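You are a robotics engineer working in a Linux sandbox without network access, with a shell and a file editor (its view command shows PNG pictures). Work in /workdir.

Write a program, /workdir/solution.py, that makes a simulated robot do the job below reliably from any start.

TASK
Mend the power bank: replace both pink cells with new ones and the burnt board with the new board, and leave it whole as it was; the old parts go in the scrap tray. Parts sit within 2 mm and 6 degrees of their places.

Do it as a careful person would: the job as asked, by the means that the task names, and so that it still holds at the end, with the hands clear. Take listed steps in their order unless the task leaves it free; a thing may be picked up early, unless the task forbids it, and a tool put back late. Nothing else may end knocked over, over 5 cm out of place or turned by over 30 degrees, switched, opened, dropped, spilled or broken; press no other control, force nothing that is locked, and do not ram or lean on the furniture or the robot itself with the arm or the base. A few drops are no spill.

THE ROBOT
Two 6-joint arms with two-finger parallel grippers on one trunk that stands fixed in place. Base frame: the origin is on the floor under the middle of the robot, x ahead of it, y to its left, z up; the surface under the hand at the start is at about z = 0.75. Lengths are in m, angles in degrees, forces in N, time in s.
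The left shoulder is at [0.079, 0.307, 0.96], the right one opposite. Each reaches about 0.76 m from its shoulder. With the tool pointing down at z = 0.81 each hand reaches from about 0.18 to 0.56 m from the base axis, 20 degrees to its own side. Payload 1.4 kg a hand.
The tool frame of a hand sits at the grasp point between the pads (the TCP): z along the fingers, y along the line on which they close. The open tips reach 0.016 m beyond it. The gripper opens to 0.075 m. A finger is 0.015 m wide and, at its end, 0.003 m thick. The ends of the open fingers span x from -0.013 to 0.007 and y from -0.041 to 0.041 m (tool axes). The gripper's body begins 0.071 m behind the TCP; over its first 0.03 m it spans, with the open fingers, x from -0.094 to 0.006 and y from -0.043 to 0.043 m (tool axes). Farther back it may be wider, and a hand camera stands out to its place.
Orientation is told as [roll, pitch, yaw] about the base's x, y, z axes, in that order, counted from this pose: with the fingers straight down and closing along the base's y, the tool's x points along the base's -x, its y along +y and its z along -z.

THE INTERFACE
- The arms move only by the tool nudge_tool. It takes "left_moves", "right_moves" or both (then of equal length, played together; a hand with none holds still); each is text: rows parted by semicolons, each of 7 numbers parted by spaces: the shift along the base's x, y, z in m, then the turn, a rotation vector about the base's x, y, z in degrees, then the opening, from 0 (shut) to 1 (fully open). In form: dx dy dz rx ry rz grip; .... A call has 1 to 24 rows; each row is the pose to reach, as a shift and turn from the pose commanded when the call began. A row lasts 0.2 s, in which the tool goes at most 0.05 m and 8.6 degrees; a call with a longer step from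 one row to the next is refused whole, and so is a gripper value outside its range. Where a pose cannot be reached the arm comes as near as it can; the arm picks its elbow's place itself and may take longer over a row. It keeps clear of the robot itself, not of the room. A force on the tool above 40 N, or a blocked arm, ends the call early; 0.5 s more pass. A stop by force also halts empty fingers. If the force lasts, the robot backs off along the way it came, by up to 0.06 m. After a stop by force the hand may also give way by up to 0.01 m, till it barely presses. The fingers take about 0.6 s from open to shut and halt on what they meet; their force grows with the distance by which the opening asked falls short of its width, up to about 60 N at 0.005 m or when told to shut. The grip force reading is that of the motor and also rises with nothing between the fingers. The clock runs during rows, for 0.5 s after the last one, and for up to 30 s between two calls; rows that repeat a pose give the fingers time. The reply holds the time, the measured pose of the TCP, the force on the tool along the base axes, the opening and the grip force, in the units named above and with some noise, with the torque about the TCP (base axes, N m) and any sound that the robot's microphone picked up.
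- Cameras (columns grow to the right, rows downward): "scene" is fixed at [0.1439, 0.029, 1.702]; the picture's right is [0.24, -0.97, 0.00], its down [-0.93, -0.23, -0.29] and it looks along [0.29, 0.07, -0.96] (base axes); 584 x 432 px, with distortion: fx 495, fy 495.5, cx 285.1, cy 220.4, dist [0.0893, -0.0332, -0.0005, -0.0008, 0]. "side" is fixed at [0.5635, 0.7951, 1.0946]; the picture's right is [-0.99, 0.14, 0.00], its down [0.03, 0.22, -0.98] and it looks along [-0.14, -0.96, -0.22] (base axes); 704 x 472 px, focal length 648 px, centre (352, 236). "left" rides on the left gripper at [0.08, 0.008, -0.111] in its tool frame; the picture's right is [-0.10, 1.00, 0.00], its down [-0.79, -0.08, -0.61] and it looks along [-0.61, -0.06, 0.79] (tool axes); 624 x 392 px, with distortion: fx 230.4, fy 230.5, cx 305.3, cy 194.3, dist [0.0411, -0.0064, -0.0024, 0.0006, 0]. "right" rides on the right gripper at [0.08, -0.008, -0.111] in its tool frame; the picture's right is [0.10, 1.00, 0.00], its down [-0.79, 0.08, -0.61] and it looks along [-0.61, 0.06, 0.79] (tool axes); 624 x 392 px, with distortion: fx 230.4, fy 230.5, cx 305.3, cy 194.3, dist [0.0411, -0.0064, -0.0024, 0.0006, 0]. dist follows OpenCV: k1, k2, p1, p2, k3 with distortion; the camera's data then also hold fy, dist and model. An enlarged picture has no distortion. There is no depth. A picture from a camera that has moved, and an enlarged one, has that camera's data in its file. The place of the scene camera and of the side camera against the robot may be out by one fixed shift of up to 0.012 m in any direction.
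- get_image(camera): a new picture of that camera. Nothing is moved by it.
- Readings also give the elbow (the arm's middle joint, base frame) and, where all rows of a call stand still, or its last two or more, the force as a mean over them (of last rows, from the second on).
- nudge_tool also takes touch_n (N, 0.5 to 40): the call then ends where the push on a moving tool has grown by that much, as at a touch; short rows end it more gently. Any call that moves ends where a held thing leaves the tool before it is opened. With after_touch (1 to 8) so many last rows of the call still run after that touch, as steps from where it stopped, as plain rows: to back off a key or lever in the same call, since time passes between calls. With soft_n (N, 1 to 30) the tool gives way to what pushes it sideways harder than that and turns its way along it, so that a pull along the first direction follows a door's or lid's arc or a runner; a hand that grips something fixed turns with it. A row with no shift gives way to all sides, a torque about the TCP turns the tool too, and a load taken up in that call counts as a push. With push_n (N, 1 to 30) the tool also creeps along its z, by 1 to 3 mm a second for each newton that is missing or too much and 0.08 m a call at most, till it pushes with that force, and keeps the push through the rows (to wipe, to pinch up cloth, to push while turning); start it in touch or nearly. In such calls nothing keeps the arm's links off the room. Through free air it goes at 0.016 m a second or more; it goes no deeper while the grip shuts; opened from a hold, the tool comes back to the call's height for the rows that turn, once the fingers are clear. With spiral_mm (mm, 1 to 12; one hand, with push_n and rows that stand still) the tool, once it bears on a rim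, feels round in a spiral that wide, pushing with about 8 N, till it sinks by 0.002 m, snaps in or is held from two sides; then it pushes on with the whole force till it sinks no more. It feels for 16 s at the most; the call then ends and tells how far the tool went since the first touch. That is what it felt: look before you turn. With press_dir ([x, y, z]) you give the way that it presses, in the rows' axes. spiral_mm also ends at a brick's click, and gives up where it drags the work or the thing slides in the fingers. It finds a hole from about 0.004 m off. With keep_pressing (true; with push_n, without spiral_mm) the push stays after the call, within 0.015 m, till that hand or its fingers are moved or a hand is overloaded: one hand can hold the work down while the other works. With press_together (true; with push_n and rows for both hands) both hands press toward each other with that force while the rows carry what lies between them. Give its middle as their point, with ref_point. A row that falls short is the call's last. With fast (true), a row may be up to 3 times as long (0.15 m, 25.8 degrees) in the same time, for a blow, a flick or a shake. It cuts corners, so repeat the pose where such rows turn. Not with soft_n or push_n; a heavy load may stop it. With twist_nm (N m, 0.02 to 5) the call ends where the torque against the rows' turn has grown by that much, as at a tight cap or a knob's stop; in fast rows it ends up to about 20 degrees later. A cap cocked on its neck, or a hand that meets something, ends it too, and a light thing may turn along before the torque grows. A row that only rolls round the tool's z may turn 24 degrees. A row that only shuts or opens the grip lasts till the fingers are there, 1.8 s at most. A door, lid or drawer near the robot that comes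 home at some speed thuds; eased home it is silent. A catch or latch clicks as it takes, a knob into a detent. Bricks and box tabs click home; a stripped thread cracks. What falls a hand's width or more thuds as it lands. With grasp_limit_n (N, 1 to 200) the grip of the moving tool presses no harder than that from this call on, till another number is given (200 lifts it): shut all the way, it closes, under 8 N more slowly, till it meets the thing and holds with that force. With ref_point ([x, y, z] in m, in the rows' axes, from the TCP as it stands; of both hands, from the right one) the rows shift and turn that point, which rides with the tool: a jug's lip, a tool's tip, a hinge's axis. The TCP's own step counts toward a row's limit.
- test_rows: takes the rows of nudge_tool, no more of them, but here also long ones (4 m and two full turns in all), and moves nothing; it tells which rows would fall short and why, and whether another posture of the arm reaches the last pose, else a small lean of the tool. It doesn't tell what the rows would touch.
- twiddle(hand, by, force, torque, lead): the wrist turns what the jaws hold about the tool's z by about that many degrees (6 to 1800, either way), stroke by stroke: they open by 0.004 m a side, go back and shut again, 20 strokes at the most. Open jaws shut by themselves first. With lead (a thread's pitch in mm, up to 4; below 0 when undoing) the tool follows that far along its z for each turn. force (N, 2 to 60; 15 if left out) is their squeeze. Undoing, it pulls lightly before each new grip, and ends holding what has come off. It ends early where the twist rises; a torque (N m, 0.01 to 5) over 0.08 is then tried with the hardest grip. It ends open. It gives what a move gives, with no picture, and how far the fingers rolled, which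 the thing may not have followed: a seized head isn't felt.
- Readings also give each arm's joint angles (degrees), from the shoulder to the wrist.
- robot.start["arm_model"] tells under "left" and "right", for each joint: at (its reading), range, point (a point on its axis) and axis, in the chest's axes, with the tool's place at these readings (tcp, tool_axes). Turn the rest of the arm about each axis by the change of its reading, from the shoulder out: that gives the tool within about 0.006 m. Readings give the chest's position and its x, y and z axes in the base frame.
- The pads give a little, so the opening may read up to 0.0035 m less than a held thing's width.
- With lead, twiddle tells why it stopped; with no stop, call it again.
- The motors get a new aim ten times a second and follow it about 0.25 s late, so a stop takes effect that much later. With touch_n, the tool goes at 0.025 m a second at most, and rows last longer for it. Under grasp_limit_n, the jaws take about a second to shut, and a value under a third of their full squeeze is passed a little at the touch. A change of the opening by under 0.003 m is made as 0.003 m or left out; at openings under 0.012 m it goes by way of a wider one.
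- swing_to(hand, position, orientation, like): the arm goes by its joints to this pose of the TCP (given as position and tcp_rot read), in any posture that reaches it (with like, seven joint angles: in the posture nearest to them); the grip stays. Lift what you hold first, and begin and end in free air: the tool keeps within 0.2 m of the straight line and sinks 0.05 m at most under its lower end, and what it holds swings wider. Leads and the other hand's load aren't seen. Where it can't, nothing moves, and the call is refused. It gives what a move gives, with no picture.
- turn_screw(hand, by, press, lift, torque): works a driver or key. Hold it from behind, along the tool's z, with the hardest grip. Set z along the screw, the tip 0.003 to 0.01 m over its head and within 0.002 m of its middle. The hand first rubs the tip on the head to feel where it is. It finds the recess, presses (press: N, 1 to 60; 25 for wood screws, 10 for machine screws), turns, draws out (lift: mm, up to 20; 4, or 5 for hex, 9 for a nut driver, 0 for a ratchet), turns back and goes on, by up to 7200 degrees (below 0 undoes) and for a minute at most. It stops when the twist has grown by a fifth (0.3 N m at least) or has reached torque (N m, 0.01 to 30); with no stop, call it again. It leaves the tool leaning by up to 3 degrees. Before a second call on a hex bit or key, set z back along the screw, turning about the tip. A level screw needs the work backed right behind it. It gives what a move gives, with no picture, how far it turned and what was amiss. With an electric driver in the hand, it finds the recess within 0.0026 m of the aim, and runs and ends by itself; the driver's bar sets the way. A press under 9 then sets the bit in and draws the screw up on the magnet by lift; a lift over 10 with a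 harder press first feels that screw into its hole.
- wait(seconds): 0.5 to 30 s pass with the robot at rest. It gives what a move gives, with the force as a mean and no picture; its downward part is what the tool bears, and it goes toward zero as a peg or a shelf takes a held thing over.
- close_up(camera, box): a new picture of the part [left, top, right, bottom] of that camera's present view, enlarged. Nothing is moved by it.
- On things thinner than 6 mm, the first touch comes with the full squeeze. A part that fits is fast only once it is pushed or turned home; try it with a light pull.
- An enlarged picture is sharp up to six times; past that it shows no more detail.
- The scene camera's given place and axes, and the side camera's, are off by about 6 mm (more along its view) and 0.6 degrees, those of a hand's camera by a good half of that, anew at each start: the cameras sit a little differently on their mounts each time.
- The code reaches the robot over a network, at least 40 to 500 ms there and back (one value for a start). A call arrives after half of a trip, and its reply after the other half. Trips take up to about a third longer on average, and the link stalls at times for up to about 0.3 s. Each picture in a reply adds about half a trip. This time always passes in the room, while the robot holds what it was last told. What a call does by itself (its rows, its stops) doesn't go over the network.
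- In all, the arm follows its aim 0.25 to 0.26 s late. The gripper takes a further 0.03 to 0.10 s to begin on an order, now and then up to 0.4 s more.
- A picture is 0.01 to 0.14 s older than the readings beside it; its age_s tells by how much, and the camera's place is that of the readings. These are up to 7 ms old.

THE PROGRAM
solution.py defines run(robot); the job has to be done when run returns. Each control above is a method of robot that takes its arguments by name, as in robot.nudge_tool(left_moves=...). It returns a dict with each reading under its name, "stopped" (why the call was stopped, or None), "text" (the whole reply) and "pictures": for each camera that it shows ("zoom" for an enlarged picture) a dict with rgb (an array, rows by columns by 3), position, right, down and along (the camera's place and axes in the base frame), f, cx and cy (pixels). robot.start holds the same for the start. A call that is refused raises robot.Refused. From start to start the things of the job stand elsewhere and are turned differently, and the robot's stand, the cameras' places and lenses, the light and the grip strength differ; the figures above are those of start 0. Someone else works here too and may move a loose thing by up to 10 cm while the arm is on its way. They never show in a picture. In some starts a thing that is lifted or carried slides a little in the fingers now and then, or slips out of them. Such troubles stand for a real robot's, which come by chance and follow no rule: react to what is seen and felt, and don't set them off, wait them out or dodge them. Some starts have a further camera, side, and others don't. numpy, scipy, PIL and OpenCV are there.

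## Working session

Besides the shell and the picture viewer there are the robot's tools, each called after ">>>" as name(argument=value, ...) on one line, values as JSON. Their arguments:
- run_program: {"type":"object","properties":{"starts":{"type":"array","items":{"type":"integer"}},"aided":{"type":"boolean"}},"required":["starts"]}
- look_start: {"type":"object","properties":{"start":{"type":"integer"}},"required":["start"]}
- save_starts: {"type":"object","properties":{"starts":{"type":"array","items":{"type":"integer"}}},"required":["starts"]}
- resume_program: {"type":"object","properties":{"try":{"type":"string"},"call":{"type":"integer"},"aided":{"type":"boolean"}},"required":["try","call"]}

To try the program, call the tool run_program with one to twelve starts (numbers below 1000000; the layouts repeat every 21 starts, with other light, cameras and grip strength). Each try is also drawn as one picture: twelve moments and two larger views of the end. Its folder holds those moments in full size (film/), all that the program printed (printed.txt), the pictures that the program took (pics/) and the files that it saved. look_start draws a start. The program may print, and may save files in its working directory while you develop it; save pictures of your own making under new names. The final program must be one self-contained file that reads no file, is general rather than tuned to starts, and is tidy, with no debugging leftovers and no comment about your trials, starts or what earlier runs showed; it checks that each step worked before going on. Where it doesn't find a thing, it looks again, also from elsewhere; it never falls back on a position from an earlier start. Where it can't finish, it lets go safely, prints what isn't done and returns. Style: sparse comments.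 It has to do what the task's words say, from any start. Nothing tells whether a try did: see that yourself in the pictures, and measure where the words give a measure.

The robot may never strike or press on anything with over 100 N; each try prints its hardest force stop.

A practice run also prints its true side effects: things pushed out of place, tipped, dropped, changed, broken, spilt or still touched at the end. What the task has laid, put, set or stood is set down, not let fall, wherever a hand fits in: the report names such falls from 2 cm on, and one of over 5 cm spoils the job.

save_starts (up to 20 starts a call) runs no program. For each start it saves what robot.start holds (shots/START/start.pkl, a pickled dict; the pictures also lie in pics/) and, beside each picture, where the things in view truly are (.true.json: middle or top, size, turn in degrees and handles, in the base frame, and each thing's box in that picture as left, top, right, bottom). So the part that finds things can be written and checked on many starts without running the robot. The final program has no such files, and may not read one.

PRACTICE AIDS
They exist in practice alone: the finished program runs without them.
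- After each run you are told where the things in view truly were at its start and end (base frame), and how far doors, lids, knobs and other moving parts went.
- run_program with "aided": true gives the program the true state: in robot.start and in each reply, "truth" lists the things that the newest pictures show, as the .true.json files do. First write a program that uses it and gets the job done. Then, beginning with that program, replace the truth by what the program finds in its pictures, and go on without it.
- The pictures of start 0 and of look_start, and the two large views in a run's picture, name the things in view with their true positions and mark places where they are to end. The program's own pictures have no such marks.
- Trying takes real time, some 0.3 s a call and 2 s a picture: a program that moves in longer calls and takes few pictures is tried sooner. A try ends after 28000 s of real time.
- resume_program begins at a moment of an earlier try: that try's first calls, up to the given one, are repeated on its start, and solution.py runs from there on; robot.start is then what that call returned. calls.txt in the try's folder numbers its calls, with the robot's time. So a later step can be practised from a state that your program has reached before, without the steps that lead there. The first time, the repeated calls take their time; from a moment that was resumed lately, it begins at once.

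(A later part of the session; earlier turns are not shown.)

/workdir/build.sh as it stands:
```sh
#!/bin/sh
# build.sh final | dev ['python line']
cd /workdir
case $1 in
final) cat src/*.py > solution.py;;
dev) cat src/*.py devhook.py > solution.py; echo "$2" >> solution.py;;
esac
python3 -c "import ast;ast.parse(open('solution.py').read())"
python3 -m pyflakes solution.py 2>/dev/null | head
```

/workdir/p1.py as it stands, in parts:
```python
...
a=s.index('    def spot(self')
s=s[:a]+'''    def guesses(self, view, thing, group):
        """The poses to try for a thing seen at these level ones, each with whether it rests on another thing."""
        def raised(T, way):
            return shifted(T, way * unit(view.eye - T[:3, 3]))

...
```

```bash
cd /workdir && sed -n 1,177p src/h_plan.py; cat fm.py
```

```text
# ---------------------------------------------------------------- choosing hands, grips and places

# Per kind, in mm: where the fingertips take it along x, how much that shifts with the hand turned about,
# the height of their lowest corner, the opening to come in with, and the width between the pads.
GRIPS = {"case": (47, -1, 3, 73, 57), "lid": (4, 0, 6, 75, 57), "clip": (0, 0, 7, 64, 50),
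         "cell": (0, -5, -3.2, 31, 17), "board": (-0.5, 2.5, 3.3, 56, 43)}
FALLEN_GRIPS = {CLIP_ON_SIDE: (4.7, 0, 2), CLIP_ON_BACK: (0, 0, 0.8)}
# Where to push a part home with a fingertip: x and z in mm.
PUSHES = {"lid": (0, 17.6), "clip": (0, 13.9), "cell": (-18, 9), "board": (6.5, 6)}
HOLD_N = {"lid": 18, "clip": 18, "cell": 18, "board": 23}
TILTS = np.array([-45, -40, -35, -30, -25, -18, -10, 0, 10, 20])
# A loose cell may be taken rolled, and askew (degrees) or off centre (mm).
ROLLS = np.array([0, -10, 10, -20, 20])
SLANTS = [(skew, 0) for skew in (0, -15, 15, -30, 30, -45, 45)] + [(0, -4.5), (0, 4.5)]
HOPELESS = 45


def fingertips(x, z, orientation):
    return pose((x * MM, 0, z * MM)) @ orientation @ DOWN @ pose((0, 0, -TIP * MM))


def grasps(thing):
    """Tool poses in a thing's frame, with the camera on either side, and their costs."""
    x, shift, low = FALLEN_GRIPS.get(thing.shape, GRIPS[thing.kind][:3])
    side, tilt = np.repeat([1, -1], len(TILTS)), np.tile(TILTS, 2)
    x, z = x + side * shift, low + np.maximum(-4 * np.sin(tilt * DEG), 6 * np.sin(tilt * DEG))
    cost, turns = ((tilt + 18) / 14) ** 2, turn(2, 90 - 90 * side) @ turn(1, tilt)
    if thing.kind == "case":
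        # It is gripped by its dark end, with the fingers' slanting edges off the lid; by the lid only as a last resort.
        x = x + 24 * np.tan(np.maximum(0, np.where(side > 0, -tilt, 42 + tilt)) * DEG)
        cost = np.r_[cost + ((x - 50) / 7) ** 2 + 2 * HOPELESS * (x > 62), cost + 56, cost + 60]
        x, z, turns = np.r_[x, 0 * x, 0 * x - 40], np.tile(z, 3), np.tile(turns, (3, 1, 1))
    elif thing.seat:
        # Nearer to the hand that holds the case, a harder pull does not tip it.
        x = x + {"lid": 14, "cell": 9}.get(thing.kind, 0) * min(thing.stuck, 2)
    return np.array([fingertips(*way) for way in zip(x, z, turns)]), cost


def gape(thing, skew=0.0):
    """The opening to come in with; a cell that lies askew between the fingers needs more."""
    return GRIPS[thing.kind][3] + 0.65 * abs(skew)


def ajar(thing):
    """The opening to let go with."""
    return min(gape(thing), GRIPS[thing.kind][4] + 10)


def holds():
    """Ways to lean the shut fingers on the dark end of the case, with their costs."""
    ways = [(bearing, lean, roll) for bearing in range(-90, 91, 30) for lean in (5, 15, 25, 35, 45, 55)
            for roll in (90, -90, 180, 0) if roll or lean <= 35]
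    return (np.array([fingertips(46, 27, turn(2, b) @ turn(1, lean) @ turn(2, roll)) for b, lean, roll in ways]),
            np.array([(b / 70) ** 2 + ((lean - 30) / 22) ** 2 + (abs(roll) != 90) for b, lean, roll in ways]))


def overlap(part, poses, other, T):
    """Cost of laying a part at each of these poses with another at T."""
    gaps = outline_gap(apply(poses, footprint(part.shape, 8 * MM)), T, other.shape.low, other.shape.high)
    return np.minimum(squeeze(gaps, 8 * MM) * 3.5, HOPELESS)


def reach(poses, options):
    """A quick cost of reaching a thing at each pose, with the best of these (arm, grasps, their costs)."""
    return np.min([(posture_cost(arm.joints_for(poses[:, None] @ G[best])) + cost[best]).min(1)
                   for arm, G, cost, *_ in options for best in [np.argsort(cost)[:8]]], axis=0)


class Leg:
    """One carry: which arm, its grasp, the roll of a cell under it, where to, and the other arm's hold."""

    def __init__(self, cost, arm, grasp, roll, target, last, hold):
        self.cost, self.arm, self.grasp, self.roll = cost, arm, grasp, roll
        self.target, self.last, self.hold = target, last, hold


class Planner:
    def __init__(self, sight, room):
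        self.sight, self.room, self.case = sight, room, sight.case
        self.arms = list(sight.arms.values())
        self.holds, self.hold_costs = holds()

    def other(self, arm):
        return self.arms[arm is self.arms[0]]

    def table(self, arm, thing, poses, G, opening=None, skip=()):
        """Cost of each grasp of a thing at each of its poses."""
        return self.room.cost(arm, poses[:, None] @ G, opening or gape(thing), [thing, *skip])

    def picks(self, arm, thing, G):
        """Cost of picking a loose thing up with each grasp, and how the closing fingers best shift and turn it."""
        T = self.sight.where(thing)
        rolls, slants = (ROLLS, SLANTS) if thing.kind == "cell" else (ROLLS[:1], SLANTS[:1])
        moves = np.array([flat(0, side * MM, 0, skew) @ turn(0, rolls) for skew, side in slants])
        skip = [self.case] if self.sight.on_case(thing, T) else []
        cost = np.vstack([self.table(arm, thing, T @ some, G, gape(thing, skew), skip)
                          + (skew / 12) ** 2 + (side / 4) ** 2 + (rolls[:, None] / 10) ** 2
                          for (skew, side), some in zip(slants, moves)])
        return cost.min(0), moves.reshape(-1, 4, 4)[cost.argmin(0)]

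    def pulls(self, arm, thing, seat, C, G):
        """Cost of pulling a part out of the case at C with each grasp, and the best hold for it."""
        holder, T = self.other(arm), C @ SEATS[seat]
        cost = self.table(arm, thing, T[None], G, skip=[self.case])[0]
        cost[(G[:, 0, 0] > 0) | (G[:, 0, 2] < -0.01)] += 2 * HOPELESS
        choice = np.zeros(len(G), int)
        fair = np.flatnonzero(cost < HOPELESS)
        if not len(fair):
            return cost, self.holds[choice]
        rising = (T, thing.shape.low, thing.shape.high, TABLE + 0.06)
        holding = self.hold_costs + self.room.leaning(holder, C @ self.holds, HOLD_N[thing.kind], [rising])
        some = np.argsort(holding)[:35]
        for i in fair:
            lifts = np.array([shifted(T @ G[i], UP * height) for height in (0, 0.03, 0.06)])
            worker = balls(arm, arm.posture(lifts), gape(thing))
            total = holding[some] + clash(worker, balls(holder, holder.posture(C @ self.holds[some]), 0)).max(0)
            cost[i] += total.min()
            choice[i] = some[total.argmin()]
        return cost, self.holds[choice]

    def hindrance(self, thing, poses, spare):
        """Cost of a thing at each of these poses being in the way of the easiest grasp of a spare part."""
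        G, liking = grasps(spare)
        costs, rolls = (np.array(v) for v in zip(*(self.picks(arm, spare, G) for arm in self.arms)))
        i, k = np.unravel_index((costs + liking).argmin(), costs.shape)
        arm = self.arms[i]
        P, radius, wanted = balls(arm, arm.posture(self.sight.where(spare) @ rolls[i, k] @ G[k]), gape(spare))
        P, low, high = apply(np.linalg.inv(poses), P), thing.shape.low, thing.shape.high
        gaps = column_gap(outline_gap(P, np.eye(4), low, high), P[..., 2] - high[2]) - radius
        return np.minimum(squeeze(gaps, wanted), 8)

    def spots(self, thing, count, rank, wanted=0.03, pitch=0.02, yaws=24):
        """Good poses for a thing on the bare mat, with their costs; rank is a quick further cost to sift them by."""
        P = grid((0.22, 0.64), (-0.26, 0.36), TABLE + (thing.kind == "cell") * 9 * MM, pitch).reshape(-1, 3)
        P = P[self.room.at(self.room.bare, P) > min(-thing.shape.low[:2])]
        poses = flat(P[:, :1], P[:, 1:2], P[:, 2:], np.arange(0, 360, 360 / yaws)).reshape(-1, 4, 4)
        outlying = np.min([apart(poses, pose(root(hand))) for hand in HANDS], axis=0) - 0.43
        cost = self.room.berth(thing, poses, wanted) + 40 * np.maximum(0, outlying) * (thing is not self.case)
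        poses, cost = poses[cost < HOPELESS / 2], cost[cost < HOPELESS / 2]
        if not len(poses):
            raise Trouble("there is no room for the %s" % thing.name)
        for other, _ in self.room.lying([thing]):
            if other.kind in ("cell", "board") and not other.base:
                cost += self.hindrance(thing, poses, other)
        keep = np.argsort(cost + rank(poses) + np.random.default_rng(0).uniform(0, 4, len(cost)))[:count]
        return poses[keep], cost[keep]

    def push(self, part):
        """The arm, and its pose on the case, for pushing a part home with the fingertips."""
        ways = list(itertools.product(range(0, 360, 30), (0, -15, -30)))
        turns = [turn(2, b) @ turn(1, tilt) for b, tilt in ways]
        spots = SEATS[part.seat] @ np.array([fingertips(*PUSHES[part.kind], orientation) for orientation in turns])
        costs = np.array([self.room.leaning(arm, self.sight.where(self.case) @ spots, 22) for arm in self.arms])
        costs += [(wrap(b) / 120) ** 2 + ((tilt + 12) / 15) ** 2 for b, tilt in ways]
        i, k = np.unravel_index(costs.argmin(), costs.shape)
        return self.arms[i], spots[k]

    def tray_poses(self, part, tray):
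        """Poses for a part on the floor of the tray, their costs, and the costs of reaching them."""
        T = self.sight.where(tray)
        P = grid((-0.032, 0.033), (-0.044, 0.045), 0.004 + (part.kind == "cell") * 9 * MM, 0.008).reshape(-1, 3)
        poses = T @ flat(P[:, :1], P[:, 1:2], P[:, 2:], np.arange(0, 360, 15)).reshape(-1, 4, 4)
        room = -outline_gap(apply(poses, footprint(part.shape)), T, tray.shape.low, tray.shape.high).max(-1) - 9 * MM
        poses, cost = poses[room > 0], squeeze(room[room > 0, None], 5 * MM)
        for other in self.sight.things:
            if other.base is tray:
                cost += overlap(part, poses, other, self.sight.where(other))
        chance = np.random.default_rng(0).uniform(0, 8, len(cost))
        some = np.argsort(cost + chance)[:600]
        G, liking = (a[::2] for a in grasps(part))
        access = np.min([self.table(arm, part, poses[some], G, ajar(part)) + liking for arm in self.arms], axis=(0, 2))
        best = np.argsort((cost + chance)[some] + access)[:180]
        return poses[some[best]], cost[some[best]], access[best]

    def in_tray(self, parts, tray):
import sys,cv2
from mont import mont
run=sys.argv[1]; cols=int(sys.argv[2]); sc=float(sys.argv[3]); ids=[]
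for a in sys.argv[4:]:
    if '-' in a: x,y=a.split('-'); ids+=range(int(x),int(y)+1)
    else: ids.append(int(a))
ims=[cv2.imread(f'runs/{run}/f{i:04d}.jpg') for i in ids]
mont([cv2.resize(i,(int(624*sc),int(i.shape[0]*624*sc/i.shape[1])),interpolation=cv2.INTER_AREA) for i in ims if i is not None],cols,'v/a.png')
```

```bash
cd /workdir && python3 - <<'E'
import cv2,numpy as np
ids=[('216',136),('216',139),('216',141),('219',153),('219',156),('219',158),('225',160),('225',163),('225',165)]
ims=[]
for s,i in ids:
    im=cv2.imread('runs/071_start%s/f%04d.jpg'%(s,i)); ims.append(cv2.resize(im,(468,294)))
cv2.imwrite('v/a.png',np.vstack([np.hstack(ims[k:k+3]) for k in (0,3,6)]))
E
```

```text
(no output)
```

View /workdir/v/a.png

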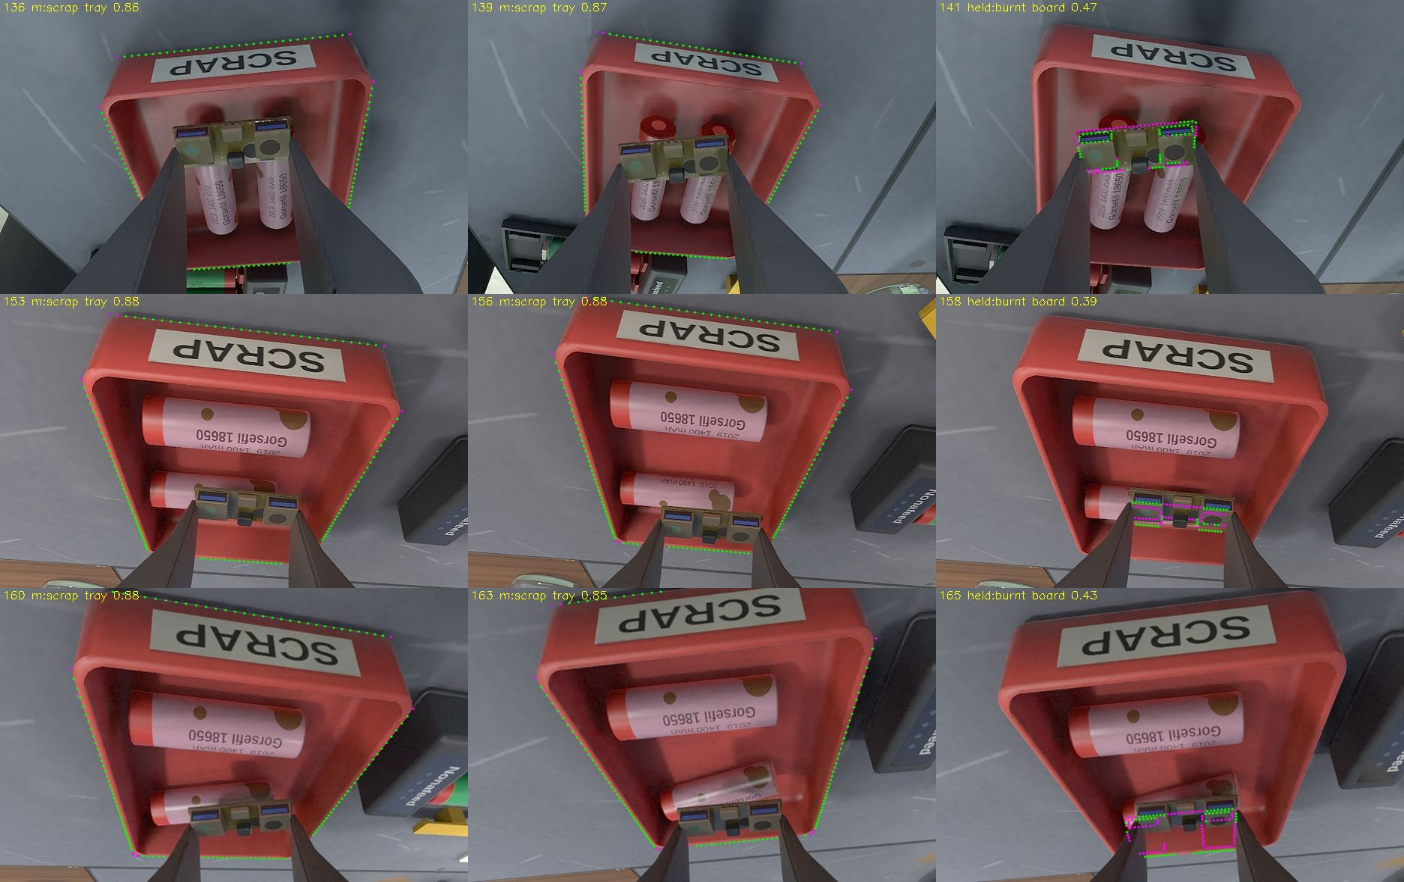

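```bash
cd /workdir && ls -d runs/0[4-7]*_start* | wc -l; cat runs/0[4-7]*_start*/log.txt 2>/dev/null | grep '^  !!' | sed 's/^  !! c[0-9]* //' | sed 's/left\|right/X/' | sort | uniq -c | sort -rn | head -50; for f in runs/0[4-7]*_start*/printed.txt; do grep -l "Not done\|Giving up" $f; done
```

```text
163
     28 the lid does not snap in
     26 the power bank cannot be found
     19 the power bank is not to be seen
     18 something is in the way of the burnt board
     17 the new cell is not to be seen
     15 the X arm was stopped: out of reach
     10 the fingers do not get down beside the new cell
      9 the cell clip slipped (sabotage)
      9 no hand can take the new cell where it has to go
      8 the new cell slipped (sabotage)
      8 the lid slipped (sabotage)
      8 the lid is not to be seen
      7 the burnt board is not to be seen
      6 the fingers do not get down beside the pink cell
      6 the cell clip is not to be seen
      6 the cell clip cannot be found
      6 something is in the way of the power bank
      6 no hand can take the lid where it has to go
      5 the new cell slipped from the fingers
      5 the fingers do not get down beside the power bank
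      5 the burnt board slipped (sabotage)
      4 the scrap tray is not to be seen
      4 the pink cell slipped from the fingers
      4 the pink cell slipped (sabotage)
      3 the power bank slipped from the fingers
      3 the pink cell did not come loose
      3 the new board slipped (sabotage)
      3 the cell clip does not snap in
      3 something is in the way of the pink cell
      3 a pose is out of reach
      2 the pink cell is not to be seen
      2 the fingers missed the burnt board
      2 something is in the way of the lid
      2 something is in the way of the fingertips
      1 the power bank slipped (sabotage)
      1 the power bank slid in the fingers
      1 the fingers missed the power bank
      1 the fingers missed the new board
      1 the fingers do not get down beside the new board
      1 the fingers do not get down beside the lid
      1 the fingers do not get down beside the cell clip
      1 the fingers do not get down beside the burnt board
      1 the cell clip has been moved
      1 the X arm was stopped: stopped in row 5 (left hand): the force on the tool passed its limit at 40 N (the readings are from after the stop); the commanded pose is now the measured one
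      1 the X arm was stopped: stopped in row 3 (left hand): the held thing left the tool; the commanded pose is now the measured one
      1 the X arm was stopped: stopped in row 3 (left hand): the arm was blocked; the commanded pose is now the measured one
runs/042_start13/printed.txt
runs/042_start17/printed.txt
runs/042_start38/printed.txt
runs/043_start13/printed.txt
runs/047_start78/printed.txt
runs/047_start84/printed.txt
runs/047_start89/printed.txt
runs/049_start76/printed.txt
runs/051_start106/printed.txt
runs/052_start110/printed.txt
runs/057_start110/printed.txt
runs/058_start134/printed.txt
runs/061_start141/printed.txt
runs/067_start170/printed.txt
runs/069_start185/printed.txt
```

```bash
cd /workdir && ./build.sh final && cp solution.py snap/final_072.py && wc -l solution.py && sed -n 1,30p solution.py && grep -n "#" solution.py | grep -v "# ----" | cut -c1-170; grep -n "open(\|pickle\|DEV\|truth\|print(" solution.py
```

```text
2419 solution.py
"""Mend the power bank: open it, swap both cells and the board, and close it again."""
import contextlib
import copy
import functools
import itertools
import math

import cv2
import numpy as np
from scipy import ndimage
from scipy.spatial import ConvexHull
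from scipy.spatial.transform import Rotation

MM = 1e-3
DEG = math.pi / 180
HANDS = ("left", "right")
SIDE = {"left": 1, "right": -1}
UP = np.array([0.0, 0.0, 1.0])


class Trouble(Exception):
    """A step did not work out."""


class Missing(Trouble):
    """A thing is not where it was thought to be."""

    def __init__(self, thing):
        super().__init__("the %s is not to be seen" % thing.name)
        thing.lost = True
321:        # Straight ahead of the shoulder, the joints' errors turn the tool without shifting it.
1002:# Least merit, least count of edge points and most spill, for things that have look-alikes about.
1232:        # A surprise is put down to the thing having slid, else to the arm, else to the thing having tipped.
1278:            # A turn between the pads is believed only if it matches clearly better than none.
1374:# Balls that fill the hand: x, y, z, radius and the gap each likes to keep, in mm. A finger's y counts from its pad.
1608:# Per kind, in mm: where the fingertips take it along x, how much that shifts with the hand turned about,
1609:# the height of their lowest corner, the opening to come in with, and the width between the pads.
1613:# Where to push a part home with a fingertip: x and z in mm.
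1617:# A loose cell may be taken rolled, and askew (degrees) or off centre (mm).
1634:        # It is gripped by its dark end, with the fingers' slanting edges off the lid; by the lid only as a last resort.
1639:        # Nearer to the hand that holds the case, a harder pull does not tip it.
1801:            # Under an upright hand with its camera at the open end, the lid hides the whole case.
2030:            # A fingertip rests on a neighbour of the cell: it may find room closer in.
2041:            # A fingertip has caught the wall of the case as well.
2112:            # A hand that rises with no pop is tipping the case.
2141:        # A second early touch is put down to the thing having slid in the fingers, unless it may be the tray's rim.
2188:            # A cell sticks between its contacts and would lift the case: if it is not home, it is left to a fingertip.
1017:def footprint(shape, margin=0.0):
1129:        return outline_gap(apply(T, footprint(thing.shape)), self.where(self.case), CASE.low, CASE.high).min() < -6 * MM
1321:        rims = [outline_gap(apply(group[0], footprint(thing.shape)), self.where(t), t.shape.low, t.shape.high)
1559:        P = apply(poses, footprint(thing.shape))
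1664:    gaps = outline_gap(apply(poses, footprint(part.shape, 8 * MM)), T, other.shape.low, other.shape.high)
1768:        room = -outline_gap(apply(poses, footprint(part.shape)), T, tray.shape.low, tray.shape.high).max(-1) - 9 * MM
2260:        if outline_gap(apply(T, footprint(part.shape)), tray, TRAY.low, TRAY.high).max() < 3 * MM:
2377:                print("Setback:", trouble)
2410:            print("Giving up:", trouble)
2415:        print("Not done: %s." % "; ".join(undone) if undone else "The power bank is mended.")
```

>>> run_program(starts=[20,226,227,228,229,231,232,233,234,235,236,237])

```text
start 20: the program ran to its end; ended at 1087 s after 745 calls; force stops 0; side effects: none; picture: runs/072_start20/film.png
truly, at the start (base frame, m): power bank case middle [0.482, -0.103, 0.763], turned -117.0 degrees; new board middle [0.436, 0.014, 0.766], turned -91.0 degrees; new green cell middle [0.591, -0.029, 0.759], turned -150.0 degrees; new green cell middle [0.614, -0.144, 0.759], turned 179.0 degrees; white power bank lid middle [0.488, -0.09, 0.768], turned -117.0 degrees; scrap tray top [0.455, -0.265, 0.754], turned -90.0 degrees; red scrap tray middle [0.455, -0.265, 0.765], turned -90.0 degrees; white spares tray middle [0.425, 0.054, 0.756], turned -91.0 degrees; warmer switch middle [0.637, 0.014, 0.783], slid to -0.0 (shut 0.0, open 0.016); large water bottle middle [0.688, -0.421, 0.907], turned -50.0 degrees; blue bottle cap middle [0.688, -0.421, 1.061], turned -50.0 degrees
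truly, at the end (base frame, m): power bank case middle [0.492, -0.108, 0.763], turned -116.0 degrees; new board middle [0.515, -0.062, 0.763], turned -117.0 degrees; new green cell middle [0.478, -0.101, 0.763], turned -116.0 degrees; new green cell middle [0.507, -0.115, 0.763], turned -116.0 degrees; white power bank lid middle [0.499, -0.096, 0.768], turned -116.0 degrees; pink cell middle [0.481, -0.262, 0.763], turned 90.0 degrees; pink cell middle [0.443, -0.266, 0.763], turned -45.0 degrees; burnt board middle [0.427, -0.282, 0.758], turned -135.0 degrees; scrap tray top [0.456, -0.265, 0.754], turned -90.0 degrees; red scrap tray middle [0.456, -0.265, 0.765], turned -90.0 degrees; blue bottle cap middle [0.688, -0.421, 1.061], turned -50.0 degrees; antistatic brush middle [0.568, 0.449, 0.804], turned -86.0 degrees
truly, parts that move: warmer switch slides from 0 (shut) to 16 (open) mm: -0 at the start, -0 to -0 on the way, -0 at the end
Setback: something is in the way of the burnt board
The power bank is mended.

start 226: the program ran to its end; ended at 967 s after 637 calls; force stops 0; side effects: none; picture: runs/072_start226/film.png
truly, at the start (base frame, m): power bank case middle [0.328, -0.071, 0.763], turned -116.0 degrees; new board middle [0.369, 0.133, 0.766], turned -92.0 degrees; new green cell middle [0.465, 0.132, 0.759], turned 110.0 degrees; new green cell middle [0.226, 0.059, 0.759], turned 35.0 degrees; white power bank lid middle [0.334, -0.058, 0.768], turned -116.0 degrees; burnt board middle [0.35, -0.025, 0.763], turned -116.0 degrees; scrap tray top [0.305, -0.215, 0.754], turned -90.0 degrees; blue bottle cap middle [0.538, -0.371, 1.061], turned -50.0 degrees; white spares tray middle [0.358, 0.174, 0.756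], turned -92.0 degrees; red scrap tray middle [0.305, -0.215, 0.765], turned -90.0 degrees; warmer switch middle [0.487, 0.064, 0.783], slid to 0.0 (shut 0.0, open 0.016); large water bottle middle [0.538, -0.371, 0.907], turned -50.0 degrees; screen warmer middle [0.57, 0.13, 0.785], turned -90.0 degrees; blue opening pick middle [0.489, 0.285, 0.75], turned -81.0 degrees; blue opening pick middle [0.529, 0.286, 0.75], turned -100.0 degrees; clear beaker middle [0.495, 0.405, 0.853], turned -90.0 degrees
truly, at the end (base frame, m): power bank case middle [0.325, -0.07, 0.763], turned -116.0 degrees; new board middle [0.347, -0.024, 0.763], turned -116.0 degrees; new green cell middle [0.339, -0.077, 0.763], turned -116.0 degrees; new green cell middle [0.31, -0.063, 0.763], turned -116.0 degrees; white power bank lid middle [0.331, -0.058, 0.768], turned -116.0 degrees; pink cell middle [0.278, -0.224, 0.763], turned -90.0 degrees; pink cell middle [0.317, -0.224, 0.763], turned -90.0 degrees; burnt board middle [0.344, -0.218, 0.758], turned 179.0 degrees; scrap tray top [0.306, -0.218, 0.754], turned -90.0 degrees; blue bottle cap middle [0.538, -0.371, 1.061], turned -50.0 degrees; large water bottle middle [0.538, -0.371, 0.907], turned -50.0 degrees; clear beaker middle [0.495, 0.405, 0.853], turned -90.0 degrees; red scrap tray middle [0.306, -0.218, 0.765], turned -90.0 degrees; white spares tray middle [0.358, 0.174, 0.756], turned -92.0 degrees; blue opening pick middle [0.489, 0.285, 0.75], turned -81.0 degrees; grey tool pot middle [0.6, 0.39, 0.84], turned -90.0 degrees
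truly, parts that move: warmer switch slides from 0 (shut) to 16 (open) mm: 0 at the start, 0 to 0 on the way, 0 at the end
The power bank is mended.

start 227: the program ran to its end; ended at 884 s after 614 calls; force stops 0; side effects: none; picture: runs/072_start227/film.png
truly, at the start (base frame, m): power bank case middle [0.55, 0.117, 0.763], turned -47.0 degrees; new board middle [0.489, 0.03, 0.766], turned -45.0 degrees; new green cell middle [0.342, 0.031, 0.759], turned -43.0 degrees; new green cell middle [0.675, 0.042, 0.759], turned -68.0 degrees; white power bank lid middle [0.541, 0.128, 0.768], turned -47.0 degrees; burnt board middle [0.516, 0.155, 0.763], turned -47.0 degrees; scrap tray top [0.638, -0.13, 0.754], turned -57.0 degrees; clear beaker middle [0.382, 0.389, 0.853], turned -45.0 degrees; antistatic brush middle [0.26, 0.401, 0.804], turned -41.0 degrees; blue opening pick middle [0.462, 0.3, 0.75], turned -36.0 degrees; white spares tray middle [0.453, 0.049, 0.756], turned -45.0 degrees; blue opening pick middle [0.49, 0.328, 0.75], turned -55.0 degrees; grey tool pot middle [0.467, 0.453, 0.84], turned -45.0 degrees; blue opening pick middle [0.518, 0.357, 0.75], turned -50.0 degrees; warmer switch middle [0.617, 0.142, 0.783], slid to -0.0 (shut 0.0, open 0.016); water-damaged green board middle [0.29, 0.495, 0.802], turned -41.0 degrees
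truly, at the end (base frame, m): power bank case middle [0.536, 0.125, 0.763], turned -48.0 degrees; new board middle [0.502, 0.162, 0.763], turned -48.0 degrees; new green cell middle [0.524, 0.114, 0.763], turned -47.0 degrees; new green cell middle [0.548, 0.136, 0.763], turned -47.0 degrees; white power bank lid middle [0.527, 0.135, 0.768], turned -48.0 degrees; pink cell middle [0.646, -0.108, 0.763], turned 33.0 degrees; pink cell middle [0.67, -0.143, 0.763], turned 33.0 degrees; burnt board middle [0.614, -0.147, 0.758], turned 33.0 degrees; scrap tray top [0.639, -0.13, 0.754], turned -57.0 degrees; clear beaker middle [0.382, 0.389, 0.853], turned -45.0 degrees; antistatic brush middle [0.26, 0.401, 0.804], turned -41.0 degrees; water-damaged green board middle [0.29, 0.495, 0.802], turned -41.0 degrees; kitchen scale tare button middle [0.176, 0.523, 0.819], slid to -0.0 (shut 0.0, open 0.002); grey tool pot middle [0.467, 0.453, 0.84], turned -45.0 degrees; bath lid middle [0.466, 0.607, 0.915], turned to -0.0 degrees (shut 0.0, open 105.0); kitchen scale middle [0.198, 0.622, 0.809], turned -45.0 degrees
truly, parts that move: warmer switch slides from 0 (shut) to 16 (open) mm: -0 at the start, -0 to -0 on the way, -0 at the end; bath start key slides from 0 (shut) to 2 (open) mm: -0 at the start, -0 to -0 on the way, -0 at the end; bath lid turns from 0 (shut) to 105 (open) degrees: -0 at the start, -0 to -0 on the way, -0 at the end; kitchen scale tare button slides from 0 (shut) to 2 (open) mm: -0 at the start, -0 to -0 on the way, -0 at the end
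The power bank is mended.

start 228: the program ran to its end; ended at 857 s after 528 calls; force stops 0; side effects: none; picture: runs/072_start228/film.png
truly, at the start (base frame, m): power bank case middle [0.378, 0.004, 0.763], turned -54.0 degrees; new board middle [0.367, 0.125, 0.766], turned -90.0 degrees; new green cell middle [0.464, 0.232, 0.759], turned -93.0 degrees; new green cell middle [0.276, 0.294, 0.759], turned -132.0 degrees; white power bank lid middle [0.37, 0.016, 0.768], turned -54.0 degrees; burnt board middle [0.348, 0.046, 0.763], turned -54.0 degrees; scrap tray top [0.355, -0.165, 0.754], turned -90.0 degrees; red scrap tray middle [0.355, -0.165, 0.765], turned -90.0 degrees; white spares tray middle [0.355, 0.165, 0.756], turned -90.0 degrees; warmer switch middle [0.537, 0.114, 0.783], slid to -0.0 (shut 0.0, open 0.016); blue opening pick middle [0.539, 0.335, 0.75], turned -81.0 degrees; screen warmer middle [0.62, 0.18, 0.785], turned -90.0 degrees; large water bottle middle [0.588, -0.321, 0.907], turned -50.0 degrees; blue bottle cap middle [0.588, -0.321, 1.061], turned -50.0 degrees; clear beaker middle [0.545, 0.455, 0.853], turned -90.0 degrees; antistatic brush middle [0.468, 0.549, 0.804], turned -86.0 degrees
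truly, at the end (base frame, m): power bank case middle [0.375, 0.002, 0.763], turned -55.0 degrees; new board middle [0.345, 0.043, 0.763], turned -55.0 degrees; new green cell middle [0.362, -0.008, 0.763], turned -55.0 degrees; new green cell middle [0.388, 0.011, 0.763], turned -55.0 degrees; white power bank lid middle [0.367, 0.013, 0.768], turned -55.0 degrees; pink cell middle [0.352, -0.18, 0.763], turned -90.0 degrees; pink cell middle [0.391, -0.173, 0.763], turned -90.0 degrees; burnt board middle [0.326, -0.161, 0.758], turned -15.0 degrees; scrap tray top [0.356, -0.167, 0.754], turned -90.0 degrees; blue bottle cap middle [0.588, -0.321, 1.061], turned -50.0 degrees; large water bottle middle [0.588, -0.321, 0.907], turned -50.0 degrees; red scrap tray middle [0.356, -0.167, 0.765], turned -90.0 degrees; clear beaker middle [0.545, 0.455, 0.853], turned -90.0 degrees; white spares tray middle [0.355, 0.165, 0.756], turned -90.0 degrees; antistatic brush middle [0.468, 0.549, 0.804], turned -86.0 degrees
truly, parts that move: warmer switch slides from 0 (shut) to 16 (open) mm: -0 at the start, -0 to -0 on the way, -0 at the end
The power bank is mended.

start 229: the program ran to its end; ended at 1034 s after 660 calls; force stops 0; side effects: none; picture: runs/072_start229/film.png
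truly, at the start (base frame, m): power bank case middle [0.45, -0.154, 0.763], turned -103.0 degrees; new board middle [0.282, 0.0, 0.766], turned -115.0 degrees; new green cell middle [0.338, -0.097, 0.759], turned 164.0 degrees; new green cell middle [0.302, 0.243, 0.759], turned -30.0 degrees; white power bank lid middle [0.453, -0.141, 0.768], turned -103.0 degrees; burnt board middle [0.461, -0.105, 0.763], turned -103.0 degrees; scrap tray top [0.305, -0.215, 0.754], turned -90.0 degrees; white spares tray middle [0.289, 0.042, 0.756], turned -115.0 degrees; red scrap tray middle [0.305, -0.215, 0.765], turned -90.0 degrees; blue bottle cap middle [0.538, -0.371, 1.061], turned -50.0 degrees; warmer switch middle [0.487, 0.064, 0.783], slid to -0.0 (shut 0.0, open 0.016); large water bottle middle [0.538, -0.371, 0.907], turned -50.0 degrees; screen warmer middle [0.57, 0.13, 0.785], turned -90.0 degrees; blue opening pick middle [0.488, 0.285, 0.75], turned -81.0 degrees; blue opening pick middle [0.529, 0.286, 0.75], turned -100.0 degrees; white glue spreader middle [0.65, -0.11, 0.753], turned -82.0 degrees
truly, at the end (base frame, m): power bank case middle [0.452, -0.153, 0.763], turned -103.0 degrees; new board middle [0.463, -0.104, 0.763], turned -103.0 degrees; new green cell middle [0.468, -0.157, 0.763], turned -102.0 degrees; new green cell middle [0.436, -0.15, 0.763], turned -103.0 degrees; white power bank lid middle [0.455, -0.14, 0.768], turned -103.0 degrees; pink cell middle [0.278, -0.222, 0.763], turned -90.0 degrees; pink cell middle [0.319, -0.223, 0.763], turned -90.0 degrees; burnt board middle [0.346, -0.217, 0.758], turned -180.0 degrees; scrap tray top [0.306, -0.217, 0.754], turned -90.0 degrees; blue bottle cap middle [0.538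, -0.371, 1.061], turned -50.0 degrees; large water bottle middle [0.538, -0.371, 0.907], turned -50.0 degrees; clear beaker middle [0.495, 0.405, 0.853], turned -90.0 degrees; antistatic brush middle [0.418, 0.499, 0.804], turned -86.0 degrees; red scrap tray middle [0.306, -0.217, 0.765], turned -90.0 degrees; blue opening pick middle [0.488, 0.285, 0.75], turned -81.0 degrees; grey tool pot middle [0.6, 0.39, 0.84], turned -90.0 degrees
truly, parts that move: warmer switch slides from 0 (shut) to 16 (open) mm: -0 at the start, -0 to -0 on the way, -0 at the end
Setback: the new cell is not to be seen
The power bank is mended.

start 231: the program ran to its end; ended at 1406 s after 770 calls; force stops 0; side effects: none; picture: runs/072_start231/film.png
truly, at the start (base frame, m): power bank case middle [0.455, -0.157, 0.763], turned -107.0 degrees; new board middle [0.521, 0.118, 0.766], turned -146.0 degrees; new green cell middle [0.629, 0.052, 0.759], turned 116.0 degrees; new green cell middle [0.519, -0.003, 0.759], turned 127.0 degrees; white power bank lid middle [0.46, -0.144, 0.768], turned -107.0 degrees; burnt board middle [0.471, -0.108, 0.763], turned -107.0 degrees; scrap tray top [0.368, -0.04, 0.754], turned -66.0 degrees; blue bottle cap middle [0.366, -0.395, 1.061], turned -95.0 degrees; large water bottle middle [0.366, -0.395, 0.907], turned -95.0 degrees; red scrap tray middle [0.368, -0.04, 0.765], turned -66.0 degrees; white spares tray middle [0.547, 0.15, 0.756], turned -146.0 degrees; clear swing hood middle [0.473, -0.575, 0.943], turned to -0.0 degrees (shut 0.0, open 72.0); warmer switch middle [0.637, -0.052, 0.783], slid to -0.0 (shut 0.0, open 0.016); white glue spreader middle [0.629, -0.29, 0.753], turned -127.0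 degrees
truly, at the end (base frame, m): power bank case middle [0.468, -0.163, 0.763], turned -106.0 degrees; new board middle [0.482, -0.115, 0.763], turned -107.0 degrees; new green cell middle [0.452, -0.159, 0.763], turned -106.0 degrees; new green cell middle [0.483, -0.168, 0.763], turned -106.0 degrees; white power bank lid middle [0.472, -0.15, 0.768], turned -106.0 degrees; pink cell middle [0.37, -0.032, 0.763], turned 114.0 degrees; pink cell middle [0.331, -0.05, 0.763], turned 114.0 degrees; burnt board middle [0.404, -0.024, 0.758], turned 24.0 degrees; scrap tray top [0.369, -0.04, 0.754], turned -66.0 degrees; blue bottle cap middle [0.366, -0.395, 1.061], turned -95.0 degrees; large water bottle middle [0.366, -0.395, 0.907], turned -95.0 degrees; clear swing hood middle [0.473, -0.575, 0.943], turned to -0.0 degrees (shut 0.0, open 72.0); blue swing-hood box middle [0.482, -0.583, 0.912], turned -135.0 degrees; tall black gift box lid middle [0.563, -0.543, 0.946], turned -135.0 degrees; white lotion bottle cap middle [0.482, -0.68, 1.048], turned -108.0 degrees; steel wristwatch middle [0.35, -0.685, 0.899], turned -107.0 degrees
truly, parts that move: clear swing hood turns from 0 (shut) to 72 (open) degrees: -0 at the start, -0 to -0 on the way, -0 at the end; warmer switch slides from 0 (shut) to 16 (open) mm: -0 at the start, -0 to -0 on the way, -0 at the end; watch bracelet end turns from 0 (shut) to 100 (open) degrees: -0 at the start, -0 to -0 on the way, -0 at the end
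Setback: the left arm was stopped: out of reach
Setback: the left arm was stopped: out of reach
The power bank is mended.

start 232: the program ran to its end; ended at 1019 s after 603 calls; force stops 0; side effects: none; picture: runs/072_start232/film.png
truly, at the start (base frame, m): power bank case middle [0.493, 0.057, 0.763], turned -110.0 degrees; new board middle [0.467, 0.175, 0.766], turned -90.0 degrees; new green cell middle [0.404, -0.022, 0.759], turned -117.0 degrees; new green cell middle [0.518, 0.341, 0.759], turned -25.0 degrees; white power bank lid middle [0.498, 0.07, 0.768], turned -110.0 degrees; scrap tray top [0.517, -0.083, 0.754], turned 92.0 degrees; white spares tray middle [0.455, 0.215, 0.756], turned -90.0 degrees; red scrap tray middle [0.517, -0.083, 0.765], turned 92.0 degrees; warmer switch middle [0.637, 0.164, 0.783], slid to -0.0 (shut 0.0, open 0.016)
truly, at the end (base frame, m): power bank case middle [0.491, 0.061, 0.763], turned -109.0 degrees; new board middle [0.508, 0.11, 0.763], turned -110.0 degrees; new green cell middle [0.506, 0.056, 0.763], turned -110.0 degrees; new green cell middle [0.476, 0.067, 0.763], turned -110.0 degrees; white power bank lid middle [0.496, 0.075, 0.768], turned -109.0 degrees; pink cell middle [0.493, -0.092, 0.763], turned -88.0 degrees; pink cell middle [0.557, -0.09, 0.763], turned -88.0 degrees; burnt board middle [0.53, -0.086, 0.758], turned 2.0 degrees; scrap tray top [0.519, -0.085, 0.754], turned 92.0 degrees; white spares tray middle [0.455, 0.215, 0.756], turned -90.0 degrees
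truly, parts that move: warmer switch slides from 0 (shut) to 16 (open) mm: -0 at the start, -0 to -0 on the way, -0 at the end
The power bank is mended.

start 233: the program ran to its end; ended at 856 s after 574 calls; force stops 0; side effects: none; picture: runs/072_start233/film.png
truly, at the start (base frame, m): power bank case middle [0.376, -0.005, 0.763], turned -123.0 degrees; new board middle [0.374, 0.157, 0.766], turned -112.0 degrees; new green cell middle [0.463, 0.18, 0.759], turned -121.0 degrees; new green cell middle [0.494, 0.058, 0.759], turned -37.0 degrees; white power bank lid middle [0.384, 0.006, 0.768], turned -123.0 degrees; burnt board middle [0.404, 0.037, 0.763], turned -123.0 degrees; scrap tray top [0.355, -0.165, 0.754], turned -90.0 degrees; red scrap tray middle [0.355, -0.165, 0.765], turned -90.0 degrees; white spares tray middle [0.377, 0.198, 0.756], turned -112.0 degrees; warmer switch middle [0.537, 0.114, 0.783], slid to -0.0 (shut 0.0, open 0.016); large water bottle middle [0.588, -0.321, 0.907], turned -50.0 degrees; screen warmer middle [0.62, 0.18, 0.785], turned -90.0 degrees; blue opening pick middle [0.539, 0.335, 0.75], turned -81.0 degrees; blue opening pick middle [0.579, 0.336, 0.75], turned -100.0 degrees; clear beaker middle [0.545, 0.455, 0.853], turned -90.0 degrees; blue opening pick middle [0.619, 0.336, 0.75], turned -95.0 degrees
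truly, at the end (base frame, m): power bank case middle [0.386, 0.01, 0.763], turned -123.0 degrees; new board middle [0.414, 0.053, 0.763], turned -122.0 degrees; new green cell middle [0.4, 0.001, 0.763], turned -123.0 degrees; new green cell middle [0.372, 0.018, 0.763], turned -123.0 degrees; yellow cell clip middle [0.386, 0.01, 0.767], turned -123.0 degrees; white power bank lid middle [0.394, 0.021, 0.768], turned -123.0 degrees; pink cell middle [0.327, -0.174, 0.763], turned -90.0 degrees; pink cell middle [0.393, -0.173, 0.763], turned -90.0 degrees; burnt board middle [0.366, -0.168, 0.758], turned 0.0 degrees; scrap tray top [0.356, -0.167, 0.754], turned -90.0 degrees; large water bottle middle [0.588, -0.321, 0.907], turned -50.0 degrees; clear beaker middle [0.545, 0.455, 0.853], turned -90.0 degrees; white spares tray middle [0.377, 0.198, 0.756], turned -112.0 degrees; red scrap tray middle [0.356, -0.167, 0.765], turned -90.0 degrees; antistatic brush middle [0.468, 0.549, 0.804], turned -86.0 degrees
truly, parts that move: warmer switch slides from 0 (shut) to 16 (open) mm: -0 at the start, -0 to -0 on the way, -0 at the end
Setback: the lid is not to be seen
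The power bank is mended.

start 234: the program ran to its end; ended at 801 s after 549 calls; force stops 0; side effects: none; picture: runs/072_start234/film.png
truly, at the start (base frame, m): power bank case middle [0.305, 0.038, 0.763], turned -100.0 degrees; new board middle [0.377, 0.202, 0.766], turned -112.0 degrees; new green cell middle [0.367, 0.317, 0.763], turned 39.0 degrees; new green cell middle [0.452, 0.077, 0.759], turned -78.0 degrees; white power bank lid middle [0.308, 0.051, 0.768], turned -100.0 degrees; burnt board middle [0.314, 0.088, 0.763], turned -100.0 degrees; scrap tray top [0.305, -0.115, 0.754], turned -90.0 degrees; red scrap tray middle [0.305, -0.115, 0.765], turned -90.0 degrees; white spares tray middle [0.381, 0.244, 0.756], turned -112.0 degrees; large water bottle middle [0.538, -0.271, 0.907], turned -50.0 degrees; blue bottle cap middle [0.538, -0.271, 1.061], turned -50.0 degrees; warmer switch middle [0.487, 0.164, 0.783], slid to -0.0 (shut 0.0, open 0.016); screen warmer middle [0.57, 0.23, 0.785], turned -90.0 degrees; blue opening pick middle [0.489, 0.385, 0.75], turned -81.0 degrees; clear beaker middle [0.495, 0.505, 0.853], turned -90.0 degrees; white glue spreader middle [0.65, -0.011, 0.753], turned -82.0 degrees
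truly, at the end (base frame, m): power bank case middle [0.304, 0.042, 0.763], turned -101.0 degrees; new board middle [0.314, 0.092, 0.763], turned -101.0 degrees; new green cell middle [0.32, 0.039, 0.763], turned -101.0 degrees; new green cell middle [0.288, 0.045, 0.763], turned -101.0 degrees; white power bank lid middle [0.307, 0.056, 0.768], turned -101.0 degrees; pink cell middle [0.335, -0.117, 0.763], turned -59.0 degrees; pink cell middle [0.268, -0.123, 0.763], turned -89.0 degrees; burnt board middle [0.308, -0.129, 0.758], turned -149.0 degrees; scrap tray top [0.307, -0.118, 0.754], turned -90.0 degrees; blue bottle cap middle [0.538, -0.271, 1.061], turned -50.0 degrees; large water bottle middle [0.538, -0.271, 0.907], turned -50.0 degrees; clear beaker middle [0.495, 0.505, 0.853], turned -90.0 degrees; white spares tray middle [0.382, 0.244, 0.756], turned -112.0 degrees; antistatic brush middle [0.418, 0.599, 0.804], turned -86.0 degrees; red scrap tray middle [0.307, -0.118, 0.765], turned -90.0 degrees; blue opening pick middle [0.489, 0.385, 0.75], turned -81.0 degrees
truly, parts that move: warmer switch slides from 0 (shut) to 16 (open) mm: -0 at the start, -0 to -0 on the way, -0 at the end
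The power bank is mended.

start 235: the program ran to its end; ended at 948 s after 657 calls; force stops 0; side effects: none; picture: runs/072_start235/film.png
truly, at the start (base frame, m): power bank case middle [0.473, -0.01, 0.763], turned -79.0 degrees; new board middle [0.477, 0.147, 0.766], turned -85.0 degrees; new green cell middle [0.387, 0.316, 0.759], turned 132.0 degrees; new green cell middle [0.4, 0.153, 0.763], turned 162.0 degrees; white power bank lid middle [0.47, 0.004, 0.768], turned -79.0 degrees; burnt board middle [0.464, 0.04, 0.763], turned -79.0 degrees; scrap tray top [0.612, -0.086, 0.754], turned -46.0 degrees; white spares tray middle [0.462, 0.185, 0.756], turned -85.0 degrees; red scrap tray middle [0.612, -0.086, 0.765], turned -46.0 degrees; warmer switch middle [0.637, 0.114, 0.783], slid to -0.0 (shut 0.0, open 0.016); large water bottle middle [0.688, -0.321, 0.907], turned -50.0 degrees; blue bottle cap middle [0.688, -0.321, 1.061], turned -50.0 degrees; blue opening pick middle [0.638, 0.335, 0.75], turned -81.0 degrees
truly, at the end (base frame, m): power bank case middle [0.467, -0.008, 0.763], turned -80.0 degrees; new board middle [0.459, 0.043, 0.763], turned -80.0 degrees; new green cell middle [0.451, -0.01, 0.763], turned -80.0 degrees; new green cell middle [0.483, -0.005, 0.763], turned -80.0 degrees; white power bank lid middle [0.465, 0.006, 0.768], turned -79.0 degrees; pink cell middle [0.594, -0.077, 0.763], turned 44.0 degrees; pink cell middle [0.614, -0.108, 0.763], turned 46.0 degrees; burnt board middle [0.649, -0.064, 0.758], turned 29.0 degrees; scrap tray top [0.612, -0.086, 0.754], turned -46.0 degrees; blue bottle cap middle [0.688, -0.321, 1.061], turned -50.0 degrees; white spares tray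 middle [0.462, 0.185, 0.756], turned -85.0 degrees
truly, parts that move: warmer switch slides from 0 (shut) to 16 (open) mm: -0 at the start, -0 to -0 on the way, -0 at the end
The power bank is mended.

start 236: the program ran to its end; ended at 1192 s after 760 calls; force stops 0; side effects: none; picture: runs/072_start236/film.png
truly, at the start (base frame, m): power bank case middle [0.444, -0.125, 0.763], turned 178.0 degrees; new board middle [0.527, 0.183, 0.766], turned -131.0 degrees; new green cell middle [0.582, 0.08, 0.759], turned 164.0 degrees; new green cell middle [0.632, 0.135, 0.759], turned -23.0 degrees; white power bank lid middle [0.458, -0.125, 0.768], turned 178.0 degrees; burnt board middle [0.495, -0.127, 0.763], turned 178.0 degrees; scrap tray top [0.392, 0.08, 0.754], turned -154.0 degrees; large water bottle middle [0.366, -0.324, 0.907], turned -95.0 degrees; blue bottle cap middle [0.366, -0.324, 1.061], turned -95.0 degrees; clear swing hood middle [0.474, -0.504, 0.943], turned to -0.0 degrees (shut 0.0, open 72.0); red scrap tray middle [0.392, 0.08, 0.765], turned -154.0 degrees; blue swing-hood box middle [0.482, -0.512, 0.912], turned -135.0 degrees; white spares tray middle [0.544, 0.222, 0.756], turned -131.0 degrees; tall black gift box lid middle [0.563, -0.472, 0.946], turned -135.0 degrees; tall black gift box middle [0.563, -0.472, 0.92], turned -135.0 degrees; white glue spreader middle [0.629, -0.219, 0.753], turned -127.0 degrees
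truly, at the end (base frame, m): power bank case middle [0.443, -0.125, 0.763], turned 179.0 degrees; new board middle [0.494, -0.127, 0.763], turned 178.0 degrees; new green cell middle [0.442, -0.142, 0.763], turned 179.0 degrees; new green cell middle [0.443, -0.109, 0.763], turned 179.0 degrees; white power bank lid middle [0.457, -0.126, 0.768], turned 179.0 degrees; pink cell middle [0.412, 0.062, 0.763], turned 25.0 degrees; pink cell middle [0.385, 0.119, 0.763], turned 26.0 degrees; burnt board middle [0.391, 0.093, 0.758], turned 115.0 degrees; scrap tray top [0.395, 0.084, 0.754], turned -154.0 degrees; blue bottle cap middle [0.366, -0.324, 1.061], turned -95.0 degrees; large water bottle middle [0.366, -0.324, 0.907], turned -95.0 degrees; clear swing hood middle [0.474, -0.504, 0.943], turned to -0.0 degrees (shut 0.0, open 72.0); white lotion bottle cap middle [0.482, -0.609, 1.048], turned -108.0 degrees; blue swing-hood box middle [0.482, -0.512, 0.912], turned -135.0 degrees; steel wristwatch middle [0.35, -0.615, 0.899], turned -107.0 degrees; tall black gift box lid middle [0.563, -0.472, 0.946], turned -135.0 degrees
truly, parts that move: clear swing hood turns from 0 (shut) to 72 (open) degrees: -0 at the start, -0 to -0 on the way, -0 at the end; watch bracelet end turns from 0 (shut) to 100 (open) degrees: -0 at the start, -0 to -0 on the way, -0 at the end; warmer switch slides from 0 (shut) to 16 (open) mm: -0 at the start, -0 to -0 on the way, -0 at the end
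The power bank is mended.

start 237: the program ran to its end; ended at 1177 s after 728 calls; force stops 0; side effects: none; picture: runs/072_start237/film.png
truly, at the start (base frame, m): power bank case middle [0.523, -0.149, 0.763], turned -100.0 degrees; new board middle [0.62, 0.11, 0.766], turned -144.0 degrees; new green cell middle [0.469, 0.116, 0.759], turned -133.0 degrees; new green cell middle [0.618, -0.069, 0.759], turned -55.0 degrees; white power bank lid middle [0.525, -0.135, 0.768], turned -100.0 degrees; burnt board middle [0.532, -0.098, 0.763], turned -100.0 degrees; scrap tray top [0.426, -0.041, 0.754], turned 126.0 degrees; blue bottle cap middle [0.436, -0.325, 1.061], turned -95.0 degrees; large water bottle middle [0.436, -0.325, 0.907], turned -95.0 degrees; red scrap tray middle [0.426, -0.041, 0.765], turned 126.0 degrees; clear swing hood middle [0.544, -0.505, 0.943], turned to -0.0 degrees (shut 0.0, open 72.0); blue swing-hood box middle [0.552, -0.512, 0.912], turned -135.0 degrees
truly, at the end (base frame, m): power bank case middle [0.536, -0.132, 0.763], turned -100.0 degrees; new board middle [0.545, -0.081, 0.763], turned -101.0 degrees; new green cell middle [0.552, -0.134, 0.763], turned -100.0 degrees; new green cell middle [0.52, -0.129, 0.763], turned -100.0 degrees; white power bank lid middle [0.539, -0.118, 0.768], turned -100.0 degrees; pink cell middle [0.436, -0.056, 0.763], turned -54.0 degrees; pink cell middle [0.466, -0.025, 0.763], turned -53.0 degrees; burnt board middle [0.408, -0.063, 0.758], turned 37.0 degrees; scrap tray top [0.43, -0.043, 0.754], turned 126.0 degrees; blue bottle cap middle [0.436, -0.325, 1.061], turned -95.0 degrees; large water bottle middle [0.436, -0.325, 0.907],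 turned -95.0 degrees; clear swing hood middle [0.544, -0.505, 0.943], turned to -0.0 degrees (shut 0.0, open 72.0); steel wristwatch middle [0.42, -0.615, 0.899], turned -107.0 degrees; white lotion bottle cap middle [0.553, -0.609, 1.048], turned -108.0 degrees; blue swing-hood box middle [0.552, -0.512, 0.912], turned -135.0 degrees; watch bracelet end middle [0.451, -0.624, 0.897], turned to -0.0 degrees (shut 0.0, open 100.0)
truly, parts that move: clear swing hood turns from 0 (shut) to 72 (open) degrees: -0 at the start, -0 to -0 on the way, -0 at the end; watch bracelet end turns from 0 (shut) to 100 (open) degrees: -0 at the start, -0 to -0 on the way, -0 at the end; warmer switch slides from 0 (shut) to 16 (open) mm: -0 at the start, -0 to -0 on the way, -0 at the end
Setback: the fingers do not get down beside the new board
The power bank is mended.
```

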